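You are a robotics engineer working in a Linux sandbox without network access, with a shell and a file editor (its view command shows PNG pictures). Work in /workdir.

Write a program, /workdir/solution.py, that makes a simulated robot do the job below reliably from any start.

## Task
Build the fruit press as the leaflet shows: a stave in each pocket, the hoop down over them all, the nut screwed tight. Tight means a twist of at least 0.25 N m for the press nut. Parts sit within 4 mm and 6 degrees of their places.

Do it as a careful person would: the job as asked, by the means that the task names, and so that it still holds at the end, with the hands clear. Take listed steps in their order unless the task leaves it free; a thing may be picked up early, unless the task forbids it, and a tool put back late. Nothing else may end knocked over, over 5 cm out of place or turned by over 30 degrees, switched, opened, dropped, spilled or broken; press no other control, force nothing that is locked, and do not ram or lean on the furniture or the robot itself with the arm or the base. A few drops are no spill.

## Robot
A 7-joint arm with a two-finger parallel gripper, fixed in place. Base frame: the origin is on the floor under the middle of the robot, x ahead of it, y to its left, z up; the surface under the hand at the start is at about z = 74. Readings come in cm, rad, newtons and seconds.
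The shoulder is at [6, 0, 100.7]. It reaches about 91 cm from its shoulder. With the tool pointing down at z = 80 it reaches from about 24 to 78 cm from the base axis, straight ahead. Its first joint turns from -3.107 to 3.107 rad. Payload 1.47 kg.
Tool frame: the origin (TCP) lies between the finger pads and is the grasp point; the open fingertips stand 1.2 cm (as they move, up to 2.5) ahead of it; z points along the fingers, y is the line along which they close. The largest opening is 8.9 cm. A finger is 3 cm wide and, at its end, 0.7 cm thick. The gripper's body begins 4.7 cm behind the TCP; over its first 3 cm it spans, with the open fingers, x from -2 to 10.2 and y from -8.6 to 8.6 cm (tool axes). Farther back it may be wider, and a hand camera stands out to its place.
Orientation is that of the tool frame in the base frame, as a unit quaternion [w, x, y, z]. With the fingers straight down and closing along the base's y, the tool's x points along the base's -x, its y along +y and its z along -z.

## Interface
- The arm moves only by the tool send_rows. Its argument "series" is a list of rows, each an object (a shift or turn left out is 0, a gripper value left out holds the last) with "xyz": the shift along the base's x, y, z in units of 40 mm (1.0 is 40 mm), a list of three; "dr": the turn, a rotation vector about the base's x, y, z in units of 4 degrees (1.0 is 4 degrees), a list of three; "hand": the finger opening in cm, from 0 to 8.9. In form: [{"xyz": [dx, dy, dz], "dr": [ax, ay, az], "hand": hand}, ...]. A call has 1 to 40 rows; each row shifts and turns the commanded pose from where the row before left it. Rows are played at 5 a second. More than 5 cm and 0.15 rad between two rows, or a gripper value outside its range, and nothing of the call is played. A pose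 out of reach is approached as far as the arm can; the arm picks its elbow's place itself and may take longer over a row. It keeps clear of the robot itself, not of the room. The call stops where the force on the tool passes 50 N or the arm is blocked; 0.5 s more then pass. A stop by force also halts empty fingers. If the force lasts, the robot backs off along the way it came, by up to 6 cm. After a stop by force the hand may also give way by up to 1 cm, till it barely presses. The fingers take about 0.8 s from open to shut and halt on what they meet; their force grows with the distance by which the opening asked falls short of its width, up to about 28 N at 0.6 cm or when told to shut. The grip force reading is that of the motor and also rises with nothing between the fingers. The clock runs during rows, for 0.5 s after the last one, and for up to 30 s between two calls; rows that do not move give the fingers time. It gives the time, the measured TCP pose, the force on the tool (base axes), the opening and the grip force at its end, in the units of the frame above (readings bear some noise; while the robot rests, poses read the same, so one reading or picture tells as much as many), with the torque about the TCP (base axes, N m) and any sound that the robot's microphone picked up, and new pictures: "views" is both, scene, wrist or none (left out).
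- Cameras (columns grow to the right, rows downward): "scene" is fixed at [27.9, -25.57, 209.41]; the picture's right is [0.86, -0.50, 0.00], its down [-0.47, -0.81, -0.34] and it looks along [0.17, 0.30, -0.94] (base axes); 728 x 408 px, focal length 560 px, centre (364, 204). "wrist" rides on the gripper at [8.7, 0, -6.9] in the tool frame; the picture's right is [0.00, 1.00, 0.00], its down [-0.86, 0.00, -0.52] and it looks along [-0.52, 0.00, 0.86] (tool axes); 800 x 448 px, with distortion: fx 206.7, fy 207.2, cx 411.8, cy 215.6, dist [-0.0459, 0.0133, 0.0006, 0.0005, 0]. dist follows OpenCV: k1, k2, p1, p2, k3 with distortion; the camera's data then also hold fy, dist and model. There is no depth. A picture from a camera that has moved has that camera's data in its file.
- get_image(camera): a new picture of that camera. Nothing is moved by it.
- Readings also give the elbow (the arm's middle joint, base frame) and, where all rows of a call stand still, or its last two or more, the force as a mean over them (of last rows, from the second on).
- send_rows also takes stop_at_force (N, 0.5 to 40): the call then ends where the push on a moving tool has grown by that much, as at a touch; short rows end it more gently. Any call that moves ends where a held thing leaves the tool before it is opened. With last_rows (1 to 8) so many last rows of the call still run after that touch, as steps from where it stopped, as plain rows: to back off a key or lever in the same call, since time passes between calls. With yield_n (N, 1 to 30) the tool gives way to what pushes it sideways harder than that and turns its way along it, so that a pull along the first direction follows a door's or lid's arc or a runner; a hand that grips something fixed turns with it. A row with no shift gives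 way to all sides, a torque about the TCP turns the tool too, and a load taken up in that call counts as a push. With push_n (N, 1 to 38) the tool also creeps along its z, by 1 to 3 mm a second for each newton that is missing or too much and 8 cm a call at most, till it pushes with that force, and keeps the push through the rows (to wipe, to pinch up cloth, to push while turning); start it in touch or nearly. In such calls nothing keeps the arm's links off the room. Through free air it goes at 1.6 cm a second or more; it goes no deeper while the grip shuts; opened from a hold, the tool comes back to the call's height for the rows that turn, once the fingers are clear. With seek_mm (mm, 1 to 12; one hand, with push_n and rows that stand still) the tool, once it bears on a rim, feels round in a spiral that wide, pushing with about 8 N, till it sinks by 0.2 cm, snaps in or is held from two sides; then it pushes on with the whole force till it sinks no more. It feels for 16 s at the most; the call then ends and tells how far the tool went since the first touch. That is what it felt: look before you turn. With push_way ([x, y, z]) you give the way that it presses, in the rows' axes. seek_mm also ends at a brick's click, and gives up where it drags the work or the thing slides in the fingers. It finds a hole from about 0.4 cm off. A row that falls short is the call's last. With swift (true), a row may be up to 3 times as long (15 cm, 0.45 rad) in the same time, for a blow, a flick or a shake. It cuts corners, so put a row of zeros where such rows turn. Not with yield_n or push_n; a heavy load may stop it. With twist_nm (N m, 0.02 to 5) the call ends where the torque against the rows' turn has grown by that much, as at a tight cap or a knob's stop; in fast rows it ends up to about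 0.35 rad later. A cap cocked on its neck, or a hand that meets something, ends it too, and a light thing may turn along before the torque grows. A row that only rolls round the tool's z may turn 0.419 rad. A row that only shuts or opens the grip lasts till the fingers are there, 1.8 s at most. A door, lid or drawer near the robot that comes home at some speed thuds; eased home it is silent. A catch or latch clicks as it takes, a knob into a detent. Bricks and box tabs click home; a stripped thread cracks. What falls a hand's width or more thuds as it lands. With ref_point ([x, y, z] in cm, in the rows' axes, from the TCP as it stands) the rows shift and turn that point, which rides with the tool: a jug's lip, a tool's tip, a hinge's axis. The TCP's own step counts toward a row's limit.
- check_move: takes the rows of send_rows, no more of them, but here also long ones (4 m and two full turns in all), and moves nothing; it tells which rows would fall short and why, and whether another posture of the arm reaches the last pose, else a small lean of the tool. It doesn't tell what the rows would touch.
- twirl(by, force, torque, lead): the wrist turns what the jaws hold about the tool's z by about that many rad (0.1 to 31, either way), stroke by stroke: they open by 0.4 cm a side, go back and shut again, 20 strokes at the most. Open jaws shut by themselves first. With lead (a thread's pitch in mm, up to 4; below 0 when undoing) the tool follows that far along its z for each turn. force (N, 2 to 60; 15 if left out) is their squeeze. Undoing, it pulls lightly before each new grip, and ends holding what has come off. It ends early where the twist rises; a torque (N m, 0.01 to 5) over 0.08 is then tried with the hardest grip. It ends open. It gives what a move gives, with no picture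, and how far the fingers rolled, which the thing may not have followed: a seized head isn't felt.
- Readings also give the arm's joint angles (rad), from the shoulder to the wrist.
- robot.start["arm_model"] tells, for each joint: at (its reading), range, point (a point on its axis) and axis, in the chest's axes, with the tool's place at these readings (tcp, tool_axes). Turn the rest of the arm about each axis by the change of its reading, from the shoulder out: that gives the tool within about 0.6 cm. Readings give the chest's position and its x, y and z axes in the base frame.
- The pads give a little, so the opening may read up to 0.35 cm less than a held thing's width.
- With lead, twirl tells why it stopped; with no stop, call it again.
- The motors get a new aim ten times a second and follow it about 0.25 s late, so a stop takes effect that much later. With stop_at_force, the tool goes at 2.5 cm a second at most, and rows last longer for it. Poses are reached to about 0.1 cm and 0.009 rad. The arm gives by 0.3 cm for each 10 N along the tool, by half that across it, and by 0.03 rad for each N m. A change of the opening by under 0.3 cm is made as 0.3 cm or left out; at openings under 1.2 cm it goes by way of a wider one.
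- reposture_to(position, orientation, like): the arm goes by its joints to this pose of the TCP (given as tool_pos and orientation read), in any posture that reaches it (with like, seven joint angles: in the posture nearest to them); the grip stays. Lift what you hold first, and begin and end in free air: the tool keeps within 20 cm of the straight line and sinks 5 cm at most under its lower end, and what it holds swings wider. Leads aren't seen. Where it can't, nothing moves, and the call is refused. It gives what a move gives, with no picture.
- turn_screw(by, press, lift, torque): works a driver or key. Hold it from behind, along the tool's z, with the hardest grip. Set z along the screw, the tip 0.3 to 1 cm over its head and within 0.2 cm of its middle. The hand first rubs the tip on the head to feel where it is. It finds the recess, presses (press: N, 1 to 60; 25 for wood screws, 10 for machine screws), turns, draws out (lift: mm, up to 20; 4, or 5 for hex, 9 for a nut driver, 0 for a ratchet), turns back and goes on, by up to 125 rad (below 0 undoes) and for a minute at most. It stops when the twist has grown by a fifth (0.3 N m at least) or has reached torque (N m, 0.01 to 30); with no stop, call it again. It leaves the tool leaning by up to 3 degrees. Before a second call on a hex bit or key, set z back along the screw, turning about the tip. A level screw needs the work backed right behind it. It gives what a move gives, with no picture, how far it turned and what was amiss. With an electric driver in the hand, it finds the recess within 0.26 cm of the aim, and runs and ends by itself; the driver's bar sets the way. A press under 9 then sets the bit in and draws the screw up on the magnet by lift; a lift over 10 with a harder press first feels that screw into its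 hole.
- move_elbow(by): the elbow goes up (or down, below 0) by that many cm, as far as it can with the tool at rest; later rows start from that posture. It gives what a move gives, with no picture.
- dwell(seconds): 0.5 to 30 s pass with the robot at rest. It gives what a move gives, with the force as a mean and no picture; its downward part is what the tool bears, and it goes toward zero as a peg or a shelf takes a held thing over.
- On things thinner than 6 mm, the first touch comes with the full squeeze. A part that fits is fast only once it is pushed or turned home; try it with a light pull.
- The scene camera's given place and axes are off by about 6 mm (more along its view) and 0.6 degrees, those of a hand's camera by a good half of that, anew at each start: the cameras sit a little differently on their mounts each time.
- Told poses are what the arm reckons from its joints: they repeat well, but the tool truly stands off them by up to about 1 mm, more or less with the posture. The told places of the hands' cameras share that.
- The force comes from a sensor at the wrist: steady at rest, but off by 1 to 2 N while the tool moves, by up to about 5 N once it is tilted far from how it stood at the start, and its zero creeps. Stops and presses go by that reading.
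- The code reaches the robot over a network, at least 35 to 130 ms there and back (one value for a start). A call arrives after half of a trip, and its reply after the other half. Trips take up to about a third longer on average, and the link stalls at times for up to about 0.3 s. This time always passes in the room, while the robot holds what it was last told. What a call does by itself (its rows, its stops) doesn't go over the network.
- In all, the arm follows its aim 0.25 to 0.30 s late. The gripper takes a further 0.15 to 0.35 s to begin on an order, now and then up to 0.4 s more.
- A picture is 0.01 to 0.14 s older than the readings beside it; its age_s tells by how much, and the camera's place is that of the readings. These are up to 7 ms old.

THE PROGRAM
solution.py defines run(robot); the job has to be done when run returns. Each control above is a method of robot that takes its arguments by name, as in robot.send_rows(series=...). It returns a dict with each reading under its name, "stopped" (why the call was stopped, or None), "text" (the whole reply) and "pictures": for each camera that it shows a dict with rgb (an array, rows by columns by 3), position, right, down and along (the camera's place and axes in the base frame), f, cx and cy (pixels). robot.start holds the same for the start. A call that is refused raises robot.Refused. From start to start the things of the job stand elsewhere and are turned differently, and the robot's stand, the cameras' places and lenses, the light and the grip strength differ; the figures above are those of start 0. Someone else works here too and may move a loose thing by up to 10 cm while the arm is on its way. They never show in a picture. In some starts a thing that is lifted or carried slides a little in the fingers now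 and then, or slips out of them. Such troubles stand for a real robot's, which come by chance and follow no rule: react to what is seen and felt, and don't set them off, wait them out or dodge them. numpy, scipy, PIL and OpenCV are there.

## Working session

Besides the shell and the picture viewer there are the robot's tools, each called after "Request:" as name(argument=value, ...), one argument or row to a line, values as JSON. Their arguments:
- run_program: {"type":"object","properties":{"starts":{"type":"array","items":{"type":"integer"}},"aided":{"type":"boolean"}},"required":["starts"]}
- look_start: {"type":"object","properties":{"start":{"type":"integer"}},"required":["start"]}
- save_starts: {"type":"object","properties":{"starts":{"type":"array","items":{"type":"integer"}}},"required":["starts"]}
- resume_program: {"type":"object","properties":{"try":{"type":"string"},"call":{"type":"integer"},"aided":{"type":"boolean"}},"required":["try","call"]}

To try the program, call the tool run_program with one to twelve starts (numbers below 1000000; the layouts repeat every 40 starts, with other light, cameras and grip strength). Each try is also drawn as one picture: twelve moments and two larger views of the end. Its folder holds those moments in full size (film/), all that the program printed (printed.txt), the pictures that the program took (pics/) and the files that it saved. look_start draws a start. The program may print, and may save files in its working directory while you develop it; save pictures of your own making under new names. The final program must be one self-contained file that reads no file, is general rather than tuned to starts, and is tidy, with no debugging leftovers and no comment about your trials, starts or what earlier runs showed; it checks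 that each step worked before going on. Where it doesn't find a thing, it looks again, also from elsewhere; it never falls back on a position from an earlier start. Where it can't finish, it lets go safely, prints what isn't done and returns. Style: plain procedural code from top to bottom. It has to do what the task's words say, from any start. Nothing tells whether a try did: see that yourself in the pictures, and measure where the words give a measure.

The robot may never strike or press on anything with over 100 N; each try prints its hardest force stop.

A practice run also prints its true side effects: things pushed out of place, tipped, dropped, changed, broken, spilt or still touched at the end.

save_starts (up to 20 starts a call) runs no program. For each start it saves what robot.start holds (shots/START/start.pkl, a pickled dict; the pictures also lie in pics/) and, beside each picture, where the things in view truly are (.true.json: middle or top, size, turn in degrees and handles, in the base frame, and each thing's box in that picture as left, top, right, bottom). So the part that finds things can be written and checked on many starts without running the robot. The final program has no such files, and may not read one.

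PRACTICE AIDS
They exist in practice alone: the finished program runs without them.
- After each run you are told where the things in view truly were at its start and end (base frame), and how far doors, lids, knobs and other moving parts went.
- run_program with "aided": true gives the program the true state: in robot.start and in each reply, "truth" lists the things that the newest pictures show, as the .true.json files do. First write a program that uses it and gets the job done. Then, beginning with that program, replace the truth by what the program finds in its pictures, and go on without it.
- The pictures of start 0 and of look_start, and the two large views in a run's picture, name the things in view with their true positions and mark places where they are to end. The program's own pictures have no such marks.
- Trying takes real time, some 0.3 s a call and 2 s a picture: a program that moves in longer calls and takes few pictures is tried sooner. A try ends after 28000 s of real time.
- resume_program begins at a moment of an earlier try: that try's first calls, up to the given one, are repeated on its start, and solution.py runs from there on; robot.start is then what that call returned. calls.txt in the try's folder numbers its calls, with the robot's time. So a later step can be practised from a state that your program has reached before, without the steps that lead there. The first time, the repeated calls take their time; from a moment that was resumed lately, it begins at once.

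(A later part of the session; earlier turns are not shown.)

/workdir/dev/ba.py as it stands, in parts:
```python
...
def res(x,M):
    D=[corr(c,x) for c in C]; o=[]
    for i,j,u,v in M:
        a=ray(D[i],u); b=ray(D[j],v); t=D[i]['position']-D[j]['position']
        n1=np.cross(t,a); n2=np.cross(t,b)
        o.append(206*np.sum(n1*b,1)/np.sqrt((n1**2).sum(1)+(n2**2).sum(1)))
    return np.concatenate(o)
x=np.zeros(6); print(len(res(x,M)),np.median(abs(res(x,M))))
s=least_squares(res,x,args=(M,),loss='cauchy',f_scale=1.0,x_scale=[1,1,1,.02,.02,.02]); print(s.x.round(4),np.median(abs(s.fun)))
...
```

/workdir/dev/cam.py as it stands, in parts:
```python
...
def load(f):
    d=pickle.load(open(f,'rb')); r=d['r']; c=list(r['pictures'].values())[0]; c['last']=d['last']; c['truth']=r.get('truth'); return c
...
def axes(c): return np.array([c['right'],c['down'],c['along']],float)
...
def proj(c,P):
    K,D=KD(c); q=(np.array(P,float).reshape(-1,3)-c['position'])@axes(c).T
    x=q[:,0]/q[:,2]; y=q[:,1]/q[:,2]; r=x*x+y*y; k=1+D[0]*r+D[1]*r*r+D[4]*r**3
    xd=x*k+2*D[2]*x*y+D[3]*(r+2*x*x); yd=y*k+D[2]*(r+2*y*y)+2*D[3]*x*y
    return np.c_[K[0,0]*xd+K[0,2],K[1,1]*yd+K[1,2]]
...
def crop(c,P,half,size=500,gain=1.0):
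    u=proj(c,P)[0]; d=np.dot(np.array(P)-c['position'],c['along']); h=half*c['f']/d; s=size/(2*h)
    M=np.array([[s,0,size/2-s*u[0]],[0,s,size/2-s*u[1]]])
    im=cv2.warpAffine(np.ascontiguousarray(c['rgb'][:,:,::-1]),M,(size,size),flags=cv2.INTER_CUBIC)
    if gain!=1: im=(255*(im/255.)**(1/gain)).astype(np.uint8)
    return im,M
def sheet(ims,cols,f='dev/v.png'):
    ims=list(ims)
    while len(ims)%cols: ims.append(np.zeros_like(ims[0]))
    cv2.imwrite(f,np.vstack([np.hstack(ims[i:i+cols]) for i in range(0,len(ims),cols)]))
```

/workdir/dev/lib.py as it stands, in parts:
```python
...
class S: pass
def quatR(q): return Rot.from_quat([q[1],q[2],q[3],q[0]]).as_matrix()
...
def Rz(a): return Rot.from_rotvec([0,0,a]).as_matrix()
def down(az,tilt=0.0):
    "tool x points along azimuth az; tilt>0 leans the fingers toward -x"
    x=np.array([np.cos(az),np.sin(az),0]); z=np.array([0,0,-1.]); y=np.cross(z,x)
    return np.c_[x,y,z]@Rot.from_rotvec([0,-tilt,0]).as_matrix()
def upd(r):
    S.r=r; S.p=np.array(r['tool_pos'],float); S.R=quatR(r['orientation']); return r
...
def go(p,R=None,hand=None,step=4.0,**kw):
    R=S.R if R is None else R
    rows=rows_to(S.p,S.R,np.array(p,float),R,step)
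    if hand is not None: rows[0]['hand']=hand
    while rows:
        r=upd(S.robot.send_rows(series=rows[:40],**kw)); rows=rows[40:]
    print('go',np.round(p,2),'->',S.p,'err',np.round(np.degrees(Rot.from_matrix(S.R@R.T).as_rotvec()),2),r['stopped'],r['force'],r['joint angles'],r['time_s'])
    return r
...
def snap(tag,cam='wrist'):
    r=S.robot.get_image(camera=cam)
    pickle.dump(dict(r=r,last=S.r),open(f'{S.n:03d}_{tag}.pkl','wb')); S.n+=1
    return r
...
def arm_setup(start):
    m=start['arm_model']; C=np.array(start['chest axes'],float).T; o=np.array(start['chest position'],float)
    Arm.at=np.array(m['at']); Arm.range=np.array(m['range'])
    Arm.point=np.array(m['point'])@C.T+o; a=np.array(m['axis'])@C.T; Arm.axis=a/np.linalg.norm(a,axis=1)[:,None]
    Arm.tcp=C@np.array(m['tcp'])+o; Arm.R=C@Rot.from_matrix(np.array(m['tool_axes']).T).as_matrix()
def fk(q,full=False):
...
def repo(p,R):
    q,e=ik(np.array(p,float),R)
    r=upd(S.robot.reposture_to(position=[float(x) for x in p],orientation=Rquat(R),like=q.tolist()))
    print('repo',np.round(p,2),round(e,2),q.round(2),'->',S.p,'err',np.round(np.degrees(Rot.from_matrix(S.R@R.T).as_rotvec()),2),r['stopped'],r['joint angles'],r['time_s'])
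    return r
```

```bash
cd /workdir; python3 - <<'E'
import sys,glob; sys.path.insert(0,'dev')
from lib import *
from cam import *
np.set_printoptions(suppress=True,linewidth=200)
st=pickle.load(open('shots/4/start.pkl','rb')); arm_setup(st)
F=sorted(glob.glob('runs/006*/*.pkl')); C=[load(f) for f in F]
o=[]
for c in C:
    r=c['last']; p,R=fk(r['joint angles']); R2=quatR(r['orientation']); A=Rot.from_matrix(axes(c)).as_matrix()
    o.append(np.r_[R.T@(c['position']-p), R2.T@(c['position']-np.array(r['tool_pos'])), p-r['tool_pos'], np.degrees(Rot.from_matrix(R.T@R2).as_rotvec()), np.degrees(Rot.from_matrix(A@R).as_rotvec()), np.degrees(Rot.from_matrix(A@R2).as_rotvec())])
o=np.array(o); print(o[:14].round(2)); print(o.mean(0).round(3)); print(o.std(0).round(3))
print(o[35:39].round(2)); print([C[i]['position'] for i in range(33,38)],[C[i]['last']['tool_pos'] for i in range(33,38)])
E
```

```text
[[  8.63   0.16  -6.94   8.68   0.17  -6.97   0.02   0.02   0.05  -0.08  -0.01  -0.    24.35  24.39 -87.5   24.28  24.45 -87.48]
 [  8.68   0.21  -6.98   8.67   0.15  -6.99  -0.04   0.04   0.     0.03  -0.01   0.04  24.33  24.37 -87.6   24.35  24.33 -87.56]
 [  8.65   0.22  -6.95   8.66   0.18  -6.93  -0.02   0.03  -0.     0.02   0.07   0.04  24.38  24.42 -87.58  24.45  24.45 -87.53]
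 [  8.51   0.03  -6.93   8.51   0.07  -7.01   0.06   0.01   0.07   0.14  -0.06   0.07  24.31  24.42 -87.62  24.39  24.25 -87.6 ]
 [  8.53  -0.07  -7.01   8.51  -0.09  -6.98  -0.04  -0.06  -0.05  -0.22  -0.13  -0.08  24.6   24.29 -87.54  24.31  24.37 -87.58]
 [  8.44   0.04  -7.08   8.51  -0.01  -7.03  -0.07   0.06  -0.03  -0.13  -0.06   0.19  24.57  24.33 -87.64  24.45  24.33 -87.43]
 [  8.55  -0.05  -6.89   8.6   -0.1   -6.85  -0.07   0.01  -0.05  -0.05   0.01   0.02  24.62  24.36 -87.57  24.6   24.4  -87.53]
 [  8.58   0.09  -6.94   8.56   0.15  -6.91   0.03  -0.07  -0.     0.01   0.14  -0.01  24.39  24.22 -87.51  24.51  24.32 -87.5 ]
 [  8.72   0.18  -6.84   8.74   0.18  -6.95   0.03   0.01   0.1   -0.04  -0.07  -0.05  24.43  24.41 -87.53  24.33  24.4  -87.57]
 [  8.82   0.02  -6.81   8.83  -0.01  -6.9    0.03   0.04   0.08  -0.04  -0.03  -0.04  24.43  24.32 -87.53  24.36  24.34 -87.56]
 [  8.79   0.01  -7.03   8.87   0.04  -7.05   0.01  -0.08  -0.01   0.05   0.02  -0.04  24.37  24.46 -87.55  24.42  24.45 -87.6 ]
 [  8.75  -0.08  -6.95   8.8   -0.09  -6.95   0.    -0.06  -0.01   0.03  -0.01  -0.07  24.45  24.49 -87.43  24.45  24.48 -87.51]
 [  8.86   0.12  -6.98   8.82   0.11  -6.98  -0.05   0.02   0.01   0.09   0.07   0.05  24.28  24.34 -87.54  24.41  24.32 -87.5 ]
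 [  8.9    0.06  -6.92   8.84   0.02  -6.96  -0.01   0.06   0.03  -0.02  -0.06   0.12  24.39  24.4  -87.64  24.34  24.34 -87.53]]
[  8.684   0.049  -6.948   8.687   0.045  -6.955  -0.002  -0.008   0.007  -0.004   0.003  -0.009  24.395  24.379 -87.535  24.393  24.387 -87.541]
[0.125 0.116 0.059 0.125 0.12  0.055 0.031 0.041 0.038 0.075 0.069 0.066 0.094 0.079 0.064 0.073 0.063 0.051]
[[  8.73  -0.14  -6.96   8.73  -0.14  -7.    -0.    -0.03   0.02  -0.06  -0.2   -0.07  24.55  24.51 -87.43  24.34  24.42 -87.52]
 [  8.73  -0.18  -6.91   8.75  -0.17  -6.97  -0.02  -0.01   0.06   0.03  -0.01  -0.03  24.55  24.45 -87.51  24.56  24.43 -87.56]
 [  8.52   0.09  -6.96   8.45   0.1   -6.95  -0.01  -0.08  -0.    -0.02   0.07  -0.13  24.39  24.21 -87.52  24.41  24.32 -87.63]
 [  8.86  -0.06  -6.88   8.87  -0.09  -6.91   0.02  -0.     0.03   0.    -0.     0.07  24.42  24.44 -87.59  24.43  24.42 -87.52]]
[array([53.27,  0.69, 99.73]), array([53.26,  0.66, 99.96]), array([53.26,  0.66, 99.96]), array([53.28,  0.66, 99.97]), array([68.2 ,  5.48, 90.85])] [[59.06, 7.25, 92.79], [59.07, 7.22, 92.98], [59.07, 7.21, 92.98], [59.08, 7.21, 92.99], [67.77, -2.95, 83.89]]
```

```bash
cd /workdir; python3 - <<'E'
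import sys,glob; sys.path.insert(0,'dev')
from lib import *
from cam import *
np.set_printoptions(suppress=True,linewidth=200)
F=sorted(glob.glob('runs/006*/*.pkl')); C=[load(f) for f in F]
A=[];b=[];A2=[];b2=[]
for c in C:
    r=c['last']; R2=quatR(r['orientation']); Ac=Rot.from_matrix(axes(c)).as_matrix()
    A.append(np.c_[Ac.T,np.eye(3)]); b.append(c['position']-np.array(r['tool_pos']))
    M0=Rot.from_rotvec(np.radians([24.39,24.39,-87.54])).as_matrix()
    A2.append(np.c_[R2,np.eye(3)]); b2.append(np.degrees(Rot.from_matrix(Ac.T@M0@R2.T).as_rotvec()))
for A,b in ((A,b),(A2,b2)):
    A=np.vstack(A); b=np.concatenate(b); x=np.linalg.lstsq(A,b,rcond=None)[0]; print(x.round(3),(A@x-b).reshape(-1,3).std(0)); print((A@x-b).reshape(-1,3)[:22].T.round(2))
print(M0)
for s in range(12):
    d=pickle.load(open(f'shots/{s}/start.pkl','rb')); c=d['pictures']['wrist']; R=quatR(d['orientation']); print(s,(R.T@(c['position']-d['tool_pos'])).round(2),np.degrees(Rot.from_matrix(M0.T@axes(c)@R).as_rotvec()).round(2),c['cx'],c['cy'],c['fy'],c['dist'])
E
sed -i 's/        m=np.array(m); M.append.*/        m=np.array(m); u,v=K[i][0][m[:,0]],K[j][0][m[:,1]]; M.append((i,j,u,v))/; s/^x=np.zeros(6); print/M=[(i,j,u[k],v[k]) for i,j,u,v in M for k in [(abs(res(np.zeros(6),[(i,j,u,v)]))<8)\&(np.linalg.norm(u-v,axis=1)>6)] if k.sum()>5] if 0 else [(i,j,u[k],v[k]) for i,j,u,v in M for k in [np.linalg.norm(u-v,axis=1)>6] if k.sum()>5]\nx=np.zeros(6); print/' dev/ba.py; python3 dev/ba.py | head -3
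```

```text
[  0.005  -3.843 -10.414   0.065  -0.167   0.026] [0.02038764 0.02050472 0.03022461]
[[-0.    0.01 -0.    0.    0.   -0.03  0.09 -0.02 -0.   -0.02 -0.02  0.   -0.01 -0.01  0.02  0.01 -0.   -0.    0.03 -0.04  0.04 -0.01]
 [-0.02 -0.03 -0.   -0.01  0.01 -0.01 -0.04  0.03  0.   -0.03  0.04 -0.03  0.01 -0.01  0.02 -0.02  0.   -0.01  0.02  0.   -0.   -0.  ]
 [-0.01 -0.02  0.01 -0.04 -0.01 -0.03  0.04  0.01  0.01  0.01 -0.02 -0.01 -0.02  0.01  0.07 -0.01 -0.03 -0.01  0.02  0.01  0.06 -0.01]]
[-0.011 -0.008  0.012  0.03  -0.029  0.013] [0.05533391 0.0475559  0.05478849]
[[-0.07  0.    0.06 -0.07  0.02 -0.    0.1   0.09 -0.02  0.08 -0.01 -0.05  0.08  0.08 -0.06 -0.06  0.01 -0.04 -0.06 -0.03  0.04  0.09]
 [-0.04  0.04 -0.1   0.06 -0.11  0.03  0.11  0.01  0.01 -0.01 -0.06  0.02 -0.02  0.02 -0.04 -0.04  0.02  0.03 -0.01  0.05 -0.04  0.08]
 [-0.09  0.01  0.01  0.02  0.04 -0.1  -0.06 -0.09  0.04  0.01  0.07 -0.01 -0.06 -0.02  0.08  0.04  0.05  0.06  0.11  0.   -0.06 -0.04]]
[[ 0.00065777  0.99999977  0.0001832 ]
 [-0.85602498  0.00065777 -0.51693404]
 [-0.51693404  0.0001832   0.85602521]]
0 [ 8.63 -0.16 -6.94] [ 0.15 -0.04 -0.05] 411.8 215.6 207.2 [-0.0459  0.0133  0.0006  0.0005  0.    ]
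1 [ 8.5   0.02 -6.97] [ 0.01 -0.02 -0.04] 411.8 215.6 207.2 [-0.0459  0.0133  0.0006  0.0005  0.    ]
2 [ 8.53 -0.07 -6.96] [-0.07  0.08 -0.05] 411.8 215.6 207.2 [-0.0459  0.0133  0.0006  0.0005  0.    ]
3 [ 8.59  0.22 -6.96] [-0.07 -0.14 -0.14] 411.8 215.6 207.2 [-0.0459  0.0133  0.0006  0.0005  0.    ]
4 [ 8.6  -0.15 -6.93] [ 0.02  0.12 -0.02] 411.8 215.6 207.2 [-0.0459  0.0133  0.0006  0.0005  0.    ]
5 [ 8.55  0.13 -6.95] [-0.01 -0.06 -0.13] 411.8 215.6 207.2 [-0.0459  0.0133  0.0006  0.0005  0.    ]
6 [ 8.82 -0.17 -6.98] [-0.06 -0.04 -0.07] 411.8 215.6 207.2 [-0.0459  0.0133  0.0006  0.0005  0.    ]
7 [ 8.81 -0.11 -6.98] [-0.01  0.11  0.01] 411.8 215.6 207.2 [-0.0459  0.0133  0.0006  0.0005  0.    ]
8 [ 8.82 -0.01 -6.93] [ 0.06  0.05 -0.01] 411.8 215.6 207.2 [-0.0459  0.0133  0.0006  0.0005  0.    ]
9 [ 8.79 -0.02 -6.94] [0.01 0.07 0.02] 411.8 215.6 207.2 [-0.0459  0.0133  0.0006  0.0005  0.    ]
10 [ 8.64 -0.13 -6.97] [ 0.03  0.15 -0.01] 411.8 215.6 207.2 [-0.0459  0.0133  0.0006  0.0005  0.    ]
11 [ 8.56 -0.12 -6.96] [-0.03 -0.07 -0.03] 411.8 215.6 207.2 [-0.0459  0.0133  0.0006  0.0005  0.    ]
17063 19.3385494371354
[-0.329  -0.5915  0.084   0.0013 -0.0022 -0.0027] 19.3331466944887
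[-0.3312 -0.6312 -0.0808  0.0008 -0.0024 -0.0019  0.0086 -0.0237 -0.4949] 19.283121574362447
```

```bash
cd /workdir; cat >> dev/ba.py <<'E'
r=abs(s.fun); print([(t,(r<t).mean().round(2)) for t in (0.25,0.5,1,2,4,8)])
x=np.load('dev/cal4.npy')
from collections import Counter
bad=Counter()
for m in M:
    e=abs(res(x,[m]))
    for u in m[3][e>4]: bad[(m[1],int(u[0]//20*20),int(u[1]//20*20))]+=1
print(bad.most_common(10))
M=[(i,j,u[k],v[k]) for i,j,u,v in M for k in [abs(res(x,[(i,j,u,v)]))<2] if k.mean()>0.6]
s=least_squares(res,x,args=(M,),loss='cauchy',f_scale=.4,x_scale=[1,1,1,.02,.02,.02]); print(len(s.fun),s.x.round(4),np.median(abs(s.fun)))
np.save('dev/cal4.npy',s.x)
s=least_squares(res,np.r_[s.x,0,0,0],args=(M,),loss='cauchy',f_scale=.4,x_scale=[1,1,1,.02,.02,.02,.01,1,1]); print(s.x.round(4),np.median(abs(s.fun)))
E
python3 dev/ba.py | tail -4
```

```text
[((16, 680, 220), 214), ((4, 400, 160), 198), ((5, 80, 300), 162), ((27, 300, 220), 144), ((26, 500, 240), 90), ((3, 700, 380), 88), ((23, 400, 180), 81), ((44, 340, 280), 78), ((3, 340, 360), 69), ((2, 660, 240), 67)]
1706 [-0.3508 -0.5823  0.0503  0.0013 -0.0025 -0.0034] 0.19241576147306275
[-3.909e-01 -5.903e-01  3.780e-02  1.300e-03 -1.800e-03 -3.300e-03
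  1.000e-04 -6.199e-01 -1.643e-01] 0.18617295760013583
```

```bash
cd /workdir; cat >> dev/cam.py <<'E'
from scipy.spatial.transform import Rotation as Rot
def corr(c,x):
    d=dict(c); A=axes(c); A=Rot.from_matrix(A).as_matrix(); d['position']=np.array(c['position'])+x[:3]@A; A=Rot.from_rotvec(x[3:6]).as_matrix()@A
    d['right'],d['down'],d['along']=A
    return d
def plane(c,o,u,v,half,n):
    g=(np.arange(n)-(n-1)/2)*2*half/n
    P=np.array(o)+g[None,:,None]*np.array(u)-g[:,None,None]*np.array(v)
    uv=proj(c,P.reshape(-1,3)).reshape(n,n,2).astype(np.float32)
    return cv2.remap(np.ascontiguousarray(c['rgb'][:,:,::-1]),uv[...,0],uv[...,1],cv2.INTER_CUBIC)
def grid(im,half,step=1.0):
    im=im.copy(); n=len(im)
    for k in range(-int(half/step),int(half/step)+1):
        x=int(round((n-1)/2+k*step*n/2/half))
        for m in range(-int(half/step),int(half/step)+1):
            y=int(round((n-1)/2+m*step*n/2/half)); cv2.circle(im,(x,y),2 if k==m==0 else 1,(0,255,255),-1)
    return im
E
python3 - <<'E'
import sys,glob; sys.path.insert(0,'dev')
from cam import *
x=np.load('dev/cal4.npy'); F=sorted(glob.glob('runs/006*/*.pkl')); C=[corr(load(f),x) for f in F]
y=np.radians(154); u=[np.cos(y),np.sin(y),0]; v=[-np.sin(y),np.cos(y),0]
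ims=[]
for z in (77.2,77.6,78.0,78.4,78.8,79.2):
    m=np.mean([plane(C[i],[48.25,23.38,z],u,v,9.5,520) for i in (0,1,2,3,4,5,7,8,9,11,12,13,14,16,17,19,20)],0)
    m=(255*(m/255)**.8).astype(np.uint8); m=grid(m,9.5); cv2.putText(m,str(z),(5,25),0,.8,(0,0,0),2); ims.append(m)
sheet(ims,3)
E
```

```text
(no output)
```

View /workdir/dev/v.png

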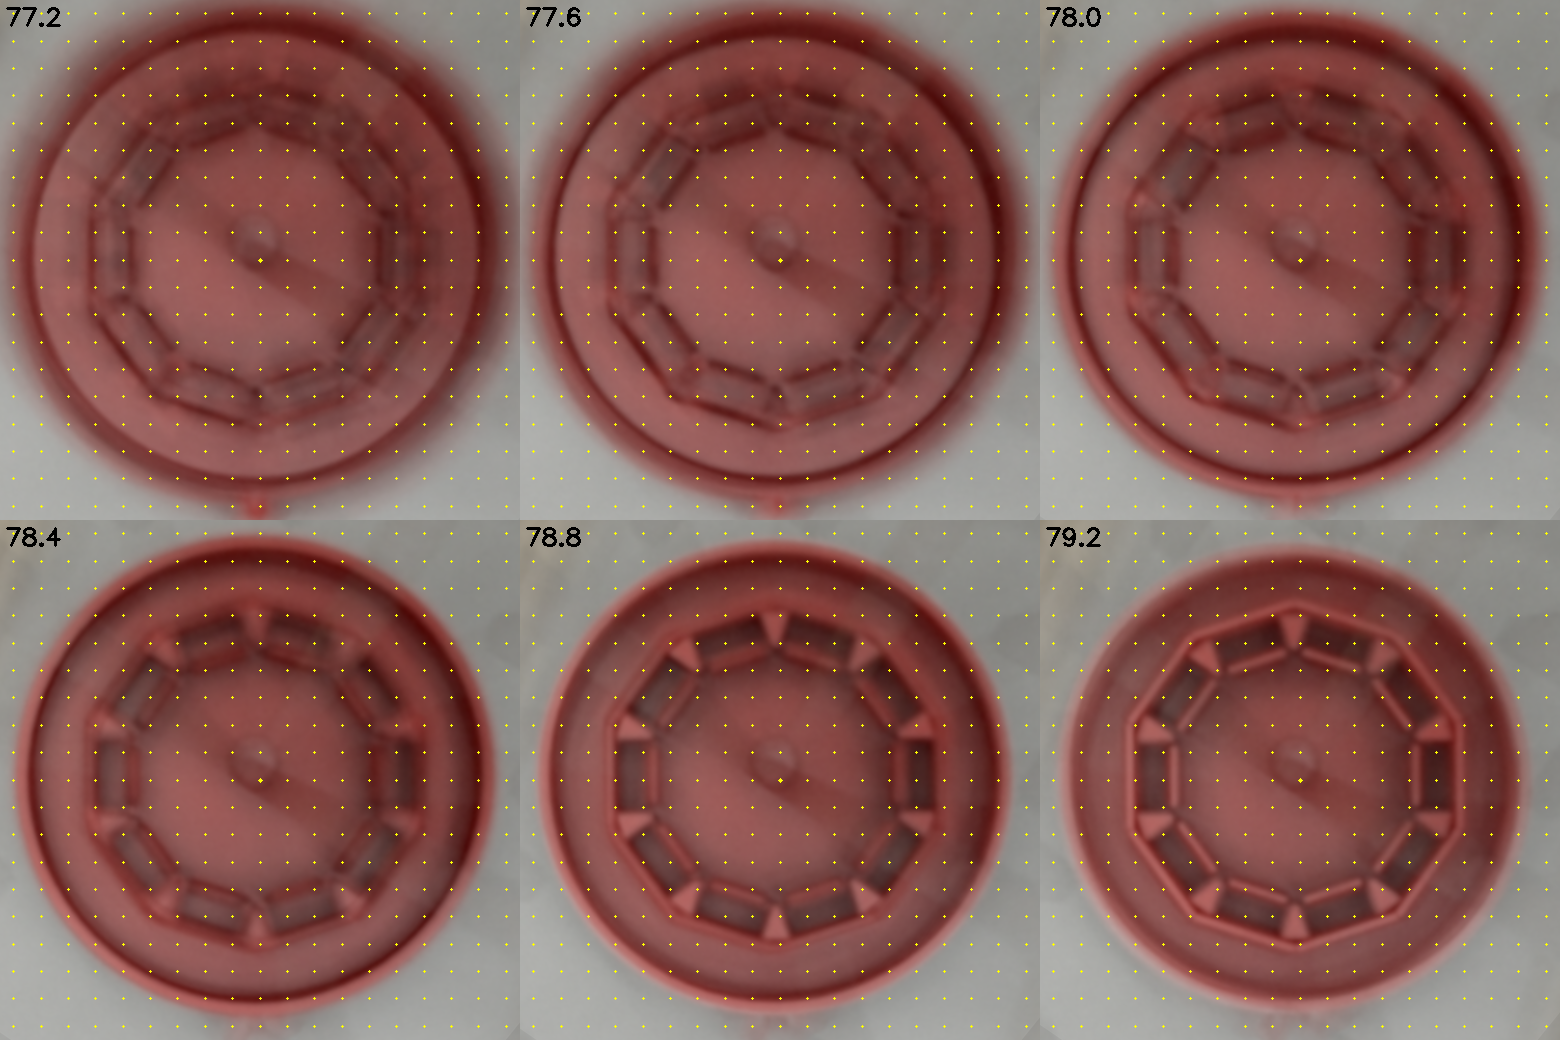

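```bash
cd /workdir; python3 - <<'E'
import sys,glob; sys.path.insert(0,'dev')
from cam import *
from scipy.optimize import minimize
x=np.load('dev/cal4.npy'); F=sorted(glob.glob('runs/006*/*.pkl')); C=[corr(load(f),x) for f in F]
V=(0,1,2,3,4,5,7,8,9,11,12,13,14,15,16,17,18,19,20,21)
def avg(p,z,n=40,half=2.2,V=V):
    o=[]
    for k in range(10):
        y=p[2]+k*np.pi/5; u=np.array([np.cos(y),np.sin(y),0]); v=np.array([-np.sin(y),np.cos(y),0])
        o+=[plane(C[i],np.array([p[0],p[1],z])+5.1*u,u,v,half,n) for i in V]
    return np.mean(o,0)
def cost(p):
    m=avg(p,p[3])[...,2]; return -np.sum(cv2.Laplacian(m,cv2.CV_64F)**2)
p0=np.array([48.39,23.2,np.radians(154),79.2])
s=minimize(cost,p0,method='Nelder-Mead',options=dict(initial_simplex=p0+np.r_[np.zeros((1,4)),np.diag([.1,.1,.02,.15])],xatol=2e-3,fatol=1e9,maxfev=90)); print(s.x,np.degrees(s.x[2])); p=s.x
ims=[]
for z in (77.2,77.5,78.6,78.9,79.1,79.3):
    m=avg(p,z,500,2.5,(1,13,14,15,16,17,18,19,20,21)); g=m[...,2]; g=(255*(g-g.min())/(g.max()-g.min())).astype(np.uint8); m=grid(cv2.cvtColor(g,cv2.COLOR_GRAY2BGR),2.5,0.5); cv2.putText(m,str(z),(5,25),0,.8,(0,0,255),2); ims.append(m)
sheet(ims,3)
m=avg(p,p[3],100,2.5,(13,14,15,16,17,18,19,20,21))[...,2]; g=(np.arange(100)-49.5)*0.05
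print(list(zip((g+5.1).round(2).tolist(),m[40:60].mean(0).round().tolist()))[30:75]); print(list(zip(g.round(2).tolist(),m[:,52:58].mean(1).round().tolist()))[70:95])
E
```

```text
[48.35068833 23.16911878  2.69097955 79.12466749] 154.18177089400075
[(4.12, 83.0), (4.18, 85.0), (4.22, 87.0), (4.27, 95.0), (4.32, 110.0), (4.38, 124.0), (4.42, 131.0), (4.47, 129.0), (4.52, 119.0), (4.57, 106.0), (4.62, 97.0), (4.68, 90.0), (4.72, 82.0), (4.77, 76.0), (4.82, 72.0), (4.88, 71.0), (4.92, 70.0), (4.97, 69.0), (5.02, 69.0), (5.07, 69.0), (5.12, 68.0), (5.18, 67.0), (5.22, 67.0), (5.28, 66.0), (5.32, 65.0), (5.38, 64.0), (5.42, 64.0), (5.48, 65.0), (5.52, 65.0), (5.57, 67.0), (5.62, 71.0), (5.68, 77.0), (5.72, 84.0), (5.78, 91.0), (5.82, 98.0), (5.88, 109.0), (5.92, 124.0), (5.98, 136.0), (6.02, 141.0), (6.07, 141.0), (6.12, 136.0), (6.18, 127.0), (6.22, 120.0), (6.28, 115.0), (6.32, 113.0)]
[(1.03, 54.0), (1.08, 55.0), (1.12, 57.0), (1.18, 62.0), (1.23, 71.0), (1.28, 85.0), (1.33, 105.0), (1.38, 124.0), (1.42, 137.0), (1.48, 143.0), (1.52, 146.0), (1.58, 147.0), (1.62, 147.0), (1.68, 147.0), (1.72, 146.0), (1.78, 145.0), (1.83, 145.0), (1.88, 144.0), (1.92, 142.0), (1.98, 140.0), (2.02, 137.0), (2.08, 131.0), (2.12, 123.0), (2.18, 112.0), (2.22, 99.0)]
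```

View /workdir/dev/v.png

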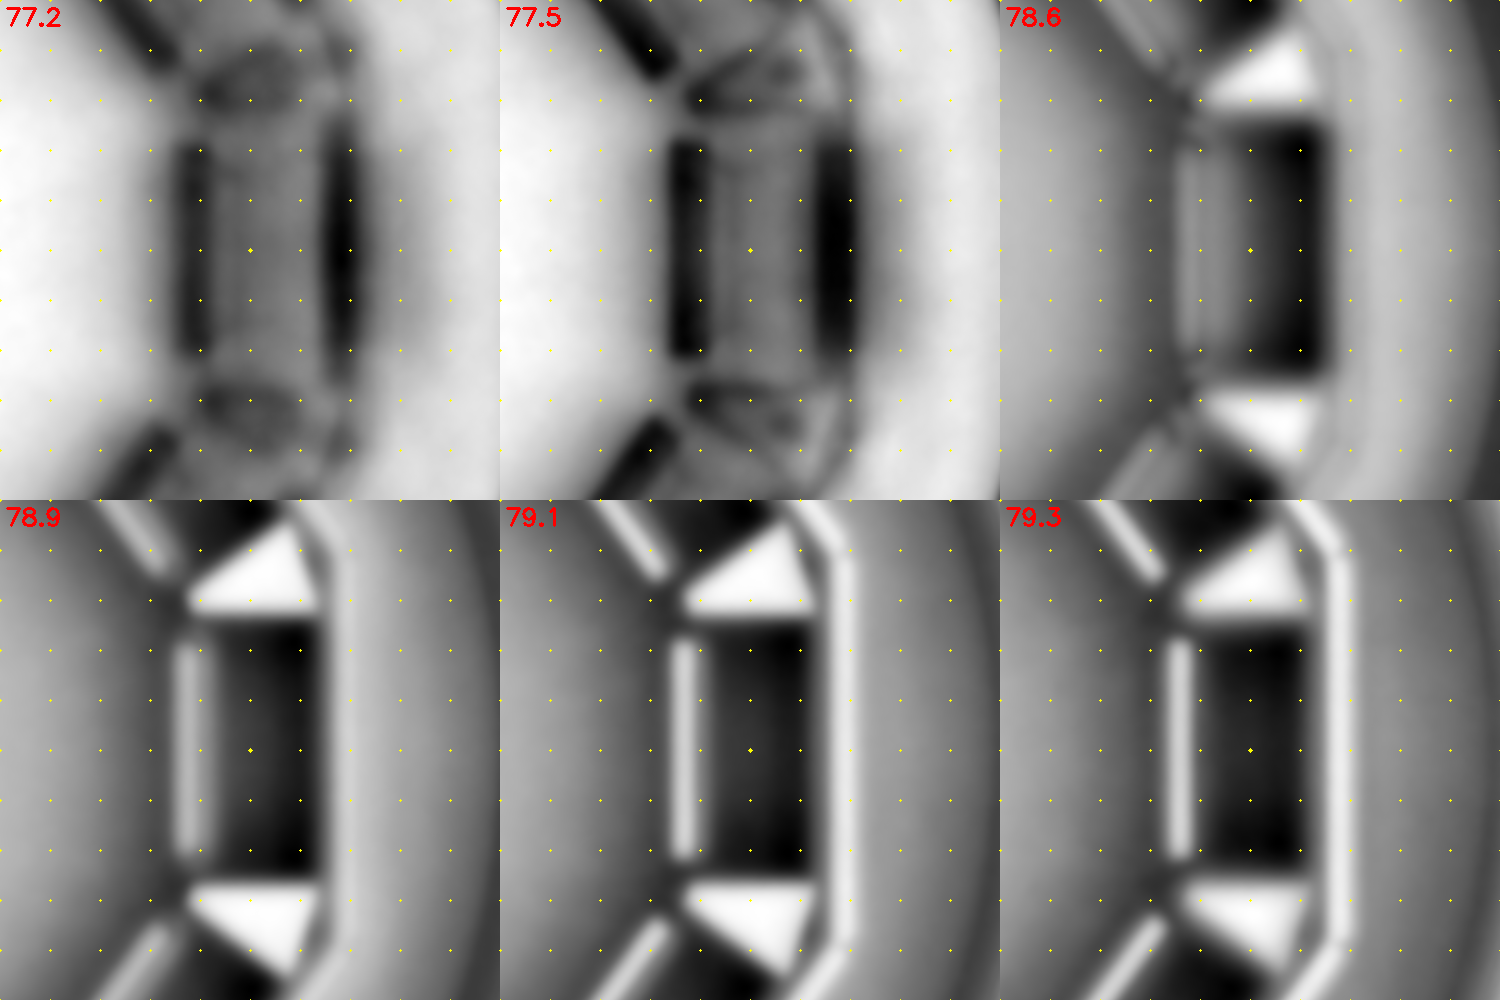

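```bash
cd /workdir; cat dev/lib.py > solution.py; cat >> solution.py <<'E'
def rows(series,**kw):
    r=upd(S.robot.send_rows(series=series,**kw)); return r
def show(tag,r):
    print(tag,r['tool_pos'],np.round(np.degrees(Rot.from_matrix(S.R@S.R0.T).as_rotvec()),2),r['force'],r['wrist_torque'],r['gripper_width'],r['grip_force'],r['stopped'],r['time_s'])
def run(robot):
    S.robot=robot; upd(robot.start); arm_setup(robot.start)
    S.R0=down(0.5)
    repo([38,22,100],S.R0)
    for i in range(3): show('zero',rows([{}]))
    for i in range(6): show('x+0.02',rows([dict(xyz=[0.005,0,0])]))
    for i in range(6): show('x-0.05',rows([dict(xyz=[-0.0125,0,0])]))
    for i in range(4): show('y+0.1',rows([dict(xyz=[0,0.025,0])]))
    for i in range(4): show('rx+0.1',rows([dict(dr=[0.025,0,0])]))
    for i in range(3):
        show('z-8',rows([dict(xyz=[0,0,-1])]*2)); show('zero',rows([{}])); show('z+8',rows([dict(xyz=[0,0,1])]*2)); show('zero',rows([{}]))
    P=[36.5,19,80]
    go([P[0],P[1],100],S.R0); go([P[0],P[1],80],S.R0)
    for h in (0,1.0,2.2,4.2,6,8.9):
        show('hand',rows([dict(hand=h)])); snap(f'hand{h}')
        if h in (0,2.2,4.2):
            r=rows([dict(xyz=[0,0,-0.05])]*25,stop_at_force=3); show(f'touch {h}',r)
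            if h==0: print(r['text'])
            show('dwell',upd(robot.dwell(seconds=0.5)))
            show('up',rows([dict(xyz=[0,0,0.025])]))
            go(P,S.R0)
    go([P[0],P[1],100],S.R0)
    print(robot.check_move(series=[dict(xyz=[15,0,0])]))
    # side view of the hand for the scene camera
    go([48,20,112],Rot.from_rotvec([0,-1.45,0]).as_matrix()@down(0)); snap('side','scene')
    rows([dict(hand=1.0)]); snap('side','scene')
    go(S.p,S.R@Rz(np.pi/2)); snap('side','scene')
    rows([dict(hand=3.0)]); snap('side','scene')
E
```

```text
(no output)
```

Request:
run_program(
  starts=[4],
  aided=true,
)

```text
start 4: the program ran to its end; ended at 78 s after 72 calls; force stops 0; side effects: none; picture: runs/007_start4/film.png
truly, at the start (base frame, cm): press pan middle [48.6, 24.1, 81.3], turned 154.0 degrees; stave middle [17.2, 39.0, 78.8], turned 48.0 degrees; stave middle [20.1, 42.4, 78.8], turned 48.0 degrees; stave middle [23.1, 45.8, 78.8], turned 48.0 degrees; stave middle [22.0, 34.8, 78.8], turned 48.0 degrees; stave middle [24.9, 38.2, 78.8], turned 48.0 degrees; stave middle [27.9, 41.5, 78.8], turned 48.0 degrees; stave middle [26.7, 30.5, 78.8], turned 48.0 degrees; stave middle [29.7, 33.9, 78.8], turned 48.0 degrees; stave middle [32.7, 37.3, 78.8], turned 48.0 degrees; stave middle [30.9, 44.9, 78.8], turned 48.0 degrees; basket hoop middle [80.7, 6.8, 75.9], turned -20.0 degrees; strainer disc middle [59.1, 7.1, 75.7], turned 123.0 degrees; pressing plate middle [67.8, -2.6, 77.1], turned -50.0 degrees; spacer block middle [51.1, 2.2, 76.6], turned -50.0 degrees; thrust washer middle [56.0, -1.7, 75.4], turned -30.0 degrees
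truly, at the end (base frame, cm): press pan middle [48.6, 24.1, 81.3], turned 154.0 degrees; stave middle [17.2, 39.0, 78.8], turned 48.0 degrees; stave middle [20.1, 42.4, 78.8], turned 48.0 degrees; stave middle [23.1, 45.8, 78.8], turned 48.0 degrees; stave middle [22.0, 34.8, 78.8], turned 48.0 degrees; stave middle [24.9, 38.2, 78.8], turned 48.0 degrees; stave middle [27.9, 41.5, 78.8], turned 48.0 degrees; stave middle [29.7, 33.9, 78.8], turned 48.0 degrees; stave middle [32.7, 37.3, 78.8], turned 48.0 degrees; stave middle [30.9, 44.9, 78.8], turned 48.0 degrees; basket hoop middle [80.7, 6.8, 75.9], turned -20.0 degrees; strainer disc middle [59.1, 7.1, 75.7], turned 123.0 degrees; pressing plate middle [67.8, -2.6, 77.1], turned -50.0 degrees; spacer block middle [51.1, 2.2, 76.6], turned -50.0 degrees; thrust washer middle [56.0, -1.7, 75.4], turned -30.0 degrees; press nut middle [58.4, -10.4, 76.2], turned -30.0 degrees
: the arm is stretched; short by 25.4 cm and 0.0 rad; no clear posture reaches the last pose from here)', 'truth': [{'name': 'press pan', 'centre': [48.6, 24.1, 81.3], 'size': [17.4, 19.0, 14.6], 'yaw': 154.0, 'tilt': 0, 'foot_top_z': [74.0, 88.5]}, {'name': 'stave', 'centre': [17.2, 39.0, 78.8], 'size': [1.0, 2.6, 7.6], 'yaw': 48.0, 'tilt': 0, 'foot_top_z': [75.0, 82.6]}, {'name': 'stave', 'centre': [20.1, 42.4, 78.8], 'size': [1.0, 2.6, 7.6], 'yaw': 48.0, 'tilt': 0, 'foot_top_z': [75.0, 82.6]}, {'name': 'stave', 'centre': [23.1, 45.8, 78.8], 'size': [1.0, 2.6, 7.6], 'yaw': 48.0, 'tilt': 0, 'foot_top_z': [75.0, 82.6]}, {'name': 'stave', 'centre': [22.0, 34.8, 78.8], 'size': [1.0, 2.6, 7.6], 'yaw': 48.0, 'tilt': 0, 'foot_top_z': [75.0, 82.6]}, {'name': 'stave', 'centre': [24.9, 38.2, 78.8], 'size': [1.0, 2.6, 7.6], 'yaw': 48.0, 'tilt': 0,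 'foot_top_z': [75.0, 82.6]}, {'name': 'stave', 'centre': [27.9, 41.5, 78.8], 'size': [1.0, 2.6, 7.6], 'yaw': 48.0, 'tilt': 0, 'foot_top_z': [75.0, 82.6]}, {'name': 'stave', 'centre': [26.7, 30.5, 78.8], 'size': [1.0, 2.6, 7.6], 'yaw': 48.0, 'tilt': 0, 'foot_top_z': [75.0, 82.6]}, {'name': 'stave', 'centre': [29.7, 33.9, 78.8], 'size': [1.0, 2.6, 7.6], 'yaw': 48.0, 'tilt': 0, 'foot_top_z': [75.0, 82.6]}, {'name': 'stave', 'centre': [32.7, 37.3, 78.8], 'size': [1.0, 2.6, 7.6], 'yaw': 48.0, 'tilt': 0, 'foot_top_z': [75.0, 82.6]}, {'name': 'stave', 'centre': [30.9, 44.9, 78.8], 'size': [1.0, 2.6, 7.6], 'yaw': 48.0, 'tilt': 0, 'foot_top_z': [75.0, 82.6]}, {'name': 'basket hoop', 'centre': [80.7, 6.8, 75.9], 'size': [16.8, 12.7, 1.8], 'yaw': -20.0, 'tilt': 0, 'foot_top_z': [75.0, 76.8]}, {'name': 'strainer disc', 'centre': [59.1, 7.1, 75.7], 'size': [8.2, 8.2, 1.4], 'yaw': 123.0, 'tilt': 0, 'foot_top_z': [75.0, 76.4]}, {'name': 'pressing plate', 'centre': [67.8, -2.6, 77.1], 'size': [8.4, 8.4, 4.2], 'yaw': -50.0, 'tilt': 0, 'foot_top_z': [75.0, 79.2]}, {'name': 'spacer block', 'centre': [51.1, 2.2, 76.6], 'size': [4.2, 4.2, 3.2], 'yaw': -50.0, 'tilt': 0, 'foot_top_z': [75.0, 78.2]}, {'name': 'thrust washer', 'centre': [56.0, -1.7, 75.4], 'size': [3.4, 3.4, 0.8], 'yaw': -30.0, 'tilt': 0, 'foot_top_z': [75.0, 75.8]}], 'pictures': {}}
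go [ 48  20 112] -> [ 48.02  20.07 111.91] err [ 0.08  0.21 -0.09] None [0.3, 0.0, -0.6] [0.236, -0.595, 0.332, 2.592, -1.96, 0.517, 2.286] 71.4
go [ 48.04  20.05 111.9 ] -> [ 48.04  20.12 111.88] err [-0.31  0.21 -0.06] None [0.3, 0.1, -0.3] [2.161, -1.473, -1.004, 2.749, -2.477, 1.843, 3.054] 76.6
```

```bash
cd /workdir; cut -c1-250 runs/007_start4/printed.txt; python3 - <<'E'
import sys,glob; sys.path.insert(0,'dev')
from cam import *
F=sorted(glob.glob('runs/007*/*.pkl')); C=[load(f) for f in F]
ims=[cv2.resize(c['rgb'][200:448,250:570,::-1],(400,310)) for c in (C[0],C[1],C[2],C[3])]
ims+=[cv2.resize(crop(c,[43,20,112],14,400,1.5)[0][45:355],(400,310)) for c in C[6:]]
sheet(ims,4)
E
```

```text
repo [ 38  22 100] 0.0 [ 0.6  -0.29 -0.    2.25 -0.    1.19  0.1 ] -> [ 37.99  21.95 100.02] err [-0.22 -0.06 -0.05] None [0.597, -0.293, 0.007, 2.246, -0.003, 1.19, 0.105] 3.6
zero [37.99, 21.94, 100.04] [-0.22 -0.06  0.06] [0.1, 0.1, 0.2] [-0.01, 0.01, 0.0] 8.88 0.0 None 4.4
zero [37.99, 21.94, 100.04] [-0.22 -0.06  0.06] [0.1, 0.0, 0.2] [0.0, 0.01, 0.0] 8.88 0.1 None 5.2
zero [37.99, 21.94, 100.04] [-0.22 -0.06  0.06] [0.1, 0.1, 0.2] [-0.01, 0.01, 0.01] 8.88 0.0 None 6.0
x+0.02 [37.99, 21.94, 100.04] [-0.22 -0.06  0.06] [0.0, 0.1, 0.2] [-0.02, 0.0, 0.0] 8.88 0.0 None 6.8
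x+0.02 [38.07, 22.04, 100.03] [-0.22 -0.06  0.06] [0.1, 0.1, 0.2] [-0.02, 0.02, 0.01] 8.88 0.0 None 7.6
x+0.02 [38.06, 22.04, 100.04] [-0.22 -0.06  0.06] [0.0, 0.0, 0.2] [-0.01, 0.01, 0.01] 8.88 0.1 None 8.4
x+0.02 [38.07, 22.04, 100.04] [-0.22 -0.06  0.06] [0.0, 0.1, 0.2] [-0.01, 0.01, 0.01] 8.88 0.2 None 9.2
x+0.02 [38.06, 22.03, 100.04] [-0.22 -0.06  0.06] [0.0, 0.0, 0.2] [-0.01, 0.01, 0.01] 8.88 0.1 None 10.1
x+0.02 [38.15, 21.96, 100.05] [-0.22 -0.06  0.06] [0.1, 0.1, 0.2] [-0.02, 0.03, 0.0] 8.88 0.1 None 10.9
x-0.05 [38.08, 22.05, 100.03] [-0.22 -0.06  0.06] [0.2, 0.1, 0.1] [-0.01, 0.03, 0.0] 8.88 0.0 None 11.7
x-0.05 [38.08, 22.04, 100.03] [-0.22 -0.06  0.06] [0.2, 0.1, 0.1] [-0.01, 0.03, 0.0] 8.88 0.1 None 12.5
x-0.05 [38.0, 21.94, 100.03] [-0.22 -0.06  0.06] [0.2, 0.1, 0.1] [-0.03, 0.03, -0.01] 8.88 0.1 None 13.3
x-0.05 [37.92, 21.99, 100.03] [-0.22 -0.06  0.06] [0.2, 0.1, 0.0] [-0.03, 0.02, -0.01] 8.88 0.0 None 14.1
x-0.05 [37.93, 21.99, 100.04] [-0.22 -0.06  0.06] [0.3, 0.2, 0.0] [-0.03, 0.04, -0.01] 8.88 0.1 None 14.9
x-0.05 [37.82, 22.06, 100.03] [-0.22 -0.06  0.06] [0.2, 0.1, 0.0] [-0.02, 0.02, 0.0] 8.88 0.1 None 15.7
y+0.1 [37.83, 22.05, 100.04] [-0.22 -0.06  0.06] [0.2, 0.1, 0.1] [-0.02, 0.02, -0.01] 8.88 0.1 None 16.5
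y+0.1 [37.81, 22.2, 100.03] [-0.22 -0.06  0.06] [0.1, 0.2, -0.1] [-0.04, 0.01, 0.0] 8.88 0.1 None 17.3
y+0.1 [37.79, 22.35, 100.03] [-0.22 -0.06  0.06] [0.0, 0.1, 0.0] [-0.01, 0.0, -0.01] 8.88 0.2 None 18.1
y+0.1 [37.86, 22.44, 100.03] [-0.22 -0.06  0.06] [0.1, 0.1, 0.0] [-0.02, 0.01, 0.0] 8.88 0.2 None 18.9
rx+0.1 [37.85, 22.43, 100.04] [-0.22 -0.06  0.06] [0.1, 0.1, 0.0] [-0.01, 0.02, 0.0] 8.88 0.0 None 19.7
rx+0.1 [37.85, 22.41, 100.04] [0.47 0.   0.06] [0.0, 0.0, -0.1] [0.01, -0.01, -0.01] 8.88 0.0 None 20.5
rx+0.1 [37.86, 22.41, 100.04] [0.47 0.   0.06] [0.0, 0.1, 0.0] [-0.01, 0.0, -0.01] 8.88 0.1 None 21.3
rx+0.1 [37.86, 22.41, 100.04] [0.47 0.   0.06] [0.1, 0.0, -0.1] [-0.01, 0.01, -0.01] 8.88 0.0 None 22.1
z-8 [37.8, 22.42, 91.94] [0.33 0.09 0.06] [0.0, 0.1, -0.3] [-0.01, 0.0, 0.0] 8.88 0.1 None 23.1
zero [37.8, 22.41, 91.98] [0.47 0.   0.06] [0.1, 0.3, -0.1] [-0.04, 0.02, 0.0] 8.88 0.1 None 23.9
z+8 [37.78, 22.3, 99.98] [ 0.5  -0.11  0.06] [0.3, -0.1, -0.4] [0.01, 0.05, -0.01] 8.88 0.1 None 24.9
zero [37.79, 22.32, 99.99] [0.47 0.   0.06] [0.2, 0.2, -0.3] [-0.03, 0.03, 0.0] 8.88 0.0 None 25.8
z-8 [37.79, 22.42, 92.02] [0.33 0.09 0.06] [0.3, 0.1, -0.1] [-0.01, 0.03, -0.01] 8.88 0.1 None 26.8
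zero [37.77, 22.41, 92.0] [0.47 0.   0.06] [0.3, 0.0, 0.3] [0.0, 0.04, -0.01] 8.88 0.1 None 27.6
z+8 [37.8, 22.38, 100.0] [ 0.5  -0.11  0.06] [0.0, 0.2, -0.4] [-0.02, 0.0, 0.0] 8.88 0.0 None 28.6
zero [37.82, 22.39, 99.99] [0.47 0.   0.06] [0.2, 0.1, 0.0] [-0.02, 0.04, 0.0] 8.88 0.0 None 29.4
z-8 [37.8, 22.38, 92.0] [0.47 0.   0.06] [0.2, 0.2, 0.3] [-0.02, 0.04, 0.0] 8.88 0.0 None 30.4
zero [37.77, 22.37, 92.0] [0.47 0.   0.06] [0.2, 0.2, -0.2] [-0.03, 0.04, -0.01] 8.88 0.0 None 31.2
z+8 [37.8, 22.39, 100.02] [ 0.5  -0.11  0.06] [0.2, 0.3, -0.2] [-0.03, 0.04, 0.0] 8.88 0.1 None 32.3
zero [37.78, 22.41, 99.98] [0.47 0.   0.06] [0.2, 0.2, -0.2] [-0.03, 0.03, 0.0] 8.88 0.0 None 33.1
go [ 36.5  19.  100. ] -> [36.56 18.98 99.95] err [-0.06  0.22  0.06] None [0.1, 0.3, -0.2] [0.578, -0.391, -0.021, 2.33, -0.007, 1.204, 0.061] 34.0
go [36.5 19.  80. ] -> [36.44 18.98 80.01] err [-0.25  0.05  0.06] None [0.1, -0.1, -0.3] [0.56, -0.038, -0.002, 2.642, -0.007, 0.539, 0.065] 35.6
hand [36.47, 18.99, 80.06] [-0.19 -0.17  0.06] [0.1, 0.1, 0.0] [0.0, 0.02, -0.01] 0.0 18.2 None 37.4
touch 0 [36.51, 19.04, 76.43] [-0.19 -0.17  0.06] [0.4, 0.2, 0.8] [-0.01, 0.06, 0.0] 0.0 18.2 stopped in row 20: the force on the tool changed by as much as was asked; the commanded pose now lies on the row's line, as far along as the tool got 42.0
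time_s: 42.0
tool_pos: [36.51, 19.04, 76.43]
orientation: [0.002, 0.969, 0.248, 0.001]
force: [0.4, 0.2, 0.8]
wrist_torque: [-0.01, 0.06, 0.0]
gripper_width: 0.0
grip_force: 18.2
joint angles: [0.557, 0.082, 0.002, 2.651, -0.009, 0.407, 0.065]
elbow: [12.5, 3.99, 129.51]
joints allow a turn about the tool's z of: [2.967, -3.142]
chest position: [0.0, 0.01, 100.71]
chest axes: [[1.0, 0.0, 0.0], [0.0, 1.0, 0.0], [0.0, 0.0, 1.0]]
stopped in row 20: the force on the tool changed by as much as was asked; the commanded pose now lies on the row's line, as far along as the tool got
dwell [36.5, 19.03, 76.43] [-0.19 -0.17  0.06] [0.3, 0.2, 0.4] [-0.02, 0.04, 0.0] 0.0 17.9 None 43.1
up [36.52, 19.0, 76.54] [-0.19 -0.17  0.06] [0.2, 0.2, 0.2] [-0.02, 0.05, 0.0] 0.0 18.4 None 43.9
go [36.5 19.  80. ] -> [36.47 18.98 79.99] err [ 0.25 -0.05  0.06] None [0.0, 0.0, -0.2] [0.553, -0.038, 0.003, 2.646, 0.009, 0.531, 0.049] 44.8
hand [36.47, 18.97, 79.98] [ 0.33  0.09 -0.05] [-0.2, 0.1, -0.2] [-0.02, -0.03, -0.03] 0.99 0.1 None 46.0
hand [36.47, 18.97, 79.98] [ 0.33  0.09 -0.05] [-0.2, 0.1, -0.3] [-0.02, -0.03, -0.02] 2.19 0.0 None 47.5
touch 2.2 [36.53, 18.97, 76.53] [ 0.33  0.09 -0.05] [0.3, 0.4, 0.3] [-0.03, 0.03, 0.0] 2.19 0.1 stopped in row 20: the force on the tool changed by as much as was asked; the commanded pose now lies on the row's line, as far along as the tool got 52.0
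dwell [36.51, 18.96, 76.53] [ 0.33  0.09 -0.05] [0.2, 0.3, 0.2] [-0.03, 0.04, 0.0] 2.19 0.1 None 53.0
up [36.5, 18.98, 76.64] [ 0.33  0.09 -0.05] [0.2, 0.3, -0.1] [-0.02, 0.02, 0.0] 2.19 0.0 None 53.9
go [36.5 19.  80. ] -> [36.47 18.95 80.01] err [-0.03 -0.36  0.06] None [0.0, 0.2, -0.2] [0.548, -0.04, 0.01, 2.648, -0.007, 0.531, 0.063] 54.7
hand [36.48, 18.95, 80.01] [-0.05 -0.25  0.06] [0.1, 0.3, -0.3] [-0.02, 0.01, -0.01] 4.2 0.0 None 55.9
touch 4.2 [36.47, 19.0, 76.41] [-0.05 -0.25 -0.05] [0.0, 0.4, 0.6] [-0.03, -0.01, 0.0] 4.2 0.0 stopped in row 20: the force on the tool changed by as much as was asked; the commanded pose now lies on the row's line, as far along as the tool got 60.5
dwell [36.46, 18.99, 76.41] [-0.05 -0.25 -0.05] [-0.1, 0.3, 0.5] [-0.02, 0.0, 0.0] 4.2 0.2 None 61.6
up [36.46, 18.97, 76.51] [-0.05 -0.25 -0.05] [0.0, 0.2, 0.1] [-0.03, -0.01, -0.01] 4.2 0.1 None 62.4
go [36.5 19.  80. ] -> [36.52 19.09 80.  ] err [ 0.03 -0.11  0.17] None [0.2, 0.2, 0.2] [0.543, -0.035, 0.016, 2.641, 0.002, 0.534, 0.056] 63.2
hand [36.5, 19.05, 79.99] [-0.03  0.11  0.06] [0.1, 0.1, -0.1] [-0.01, 0.02, -0.01] 6.0 0.1 None 64.4
hand [36.5, 19.05, 79.98] [-0.03  0.11  0.06] [0.1, 0.0, -0.1] [0.01, 0.01, 0.0] 8.88 0.0 None 65.9
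go [ 36.5  19.  100. ] -> [ 36.45  18.95 100.09] err [0.   0.   0.06] None [0.2, 0.1, -0.3] [0.527, -0.398, 0.026, 2.334, 0.012, 1.204, 0.045] 67.8
{'stopped': None, 'text': 'would fall short: row 1 (row 1: the arm is stretched; short by 25.4 cm and 0.0 rad; no clear posture reaches the last pose from here)', 'would fall short': 'row 1 (row 1: the arm is stretched; short by 25.4 cm and 0.0 rad; 
go [ 48  20 112] -> [ 48.02  20.07 111.91] err [ 0.08  0.21 -0.09] None [0.3, 0.0, -0.6] [0.236, -0.595, 0.332, 2.592, -1.96, 0.517, 2.286] 71.4
go [ 48.04  20.05 111.9 ] -> [ 48.04  20.12 111.88] err [-0.31  0.21 -0.06] None [0.3, 0.1, -0.3] [2.161, -1.473, -1.004, 2.749, -2.477, 1.843, 3.054] 76.6
```

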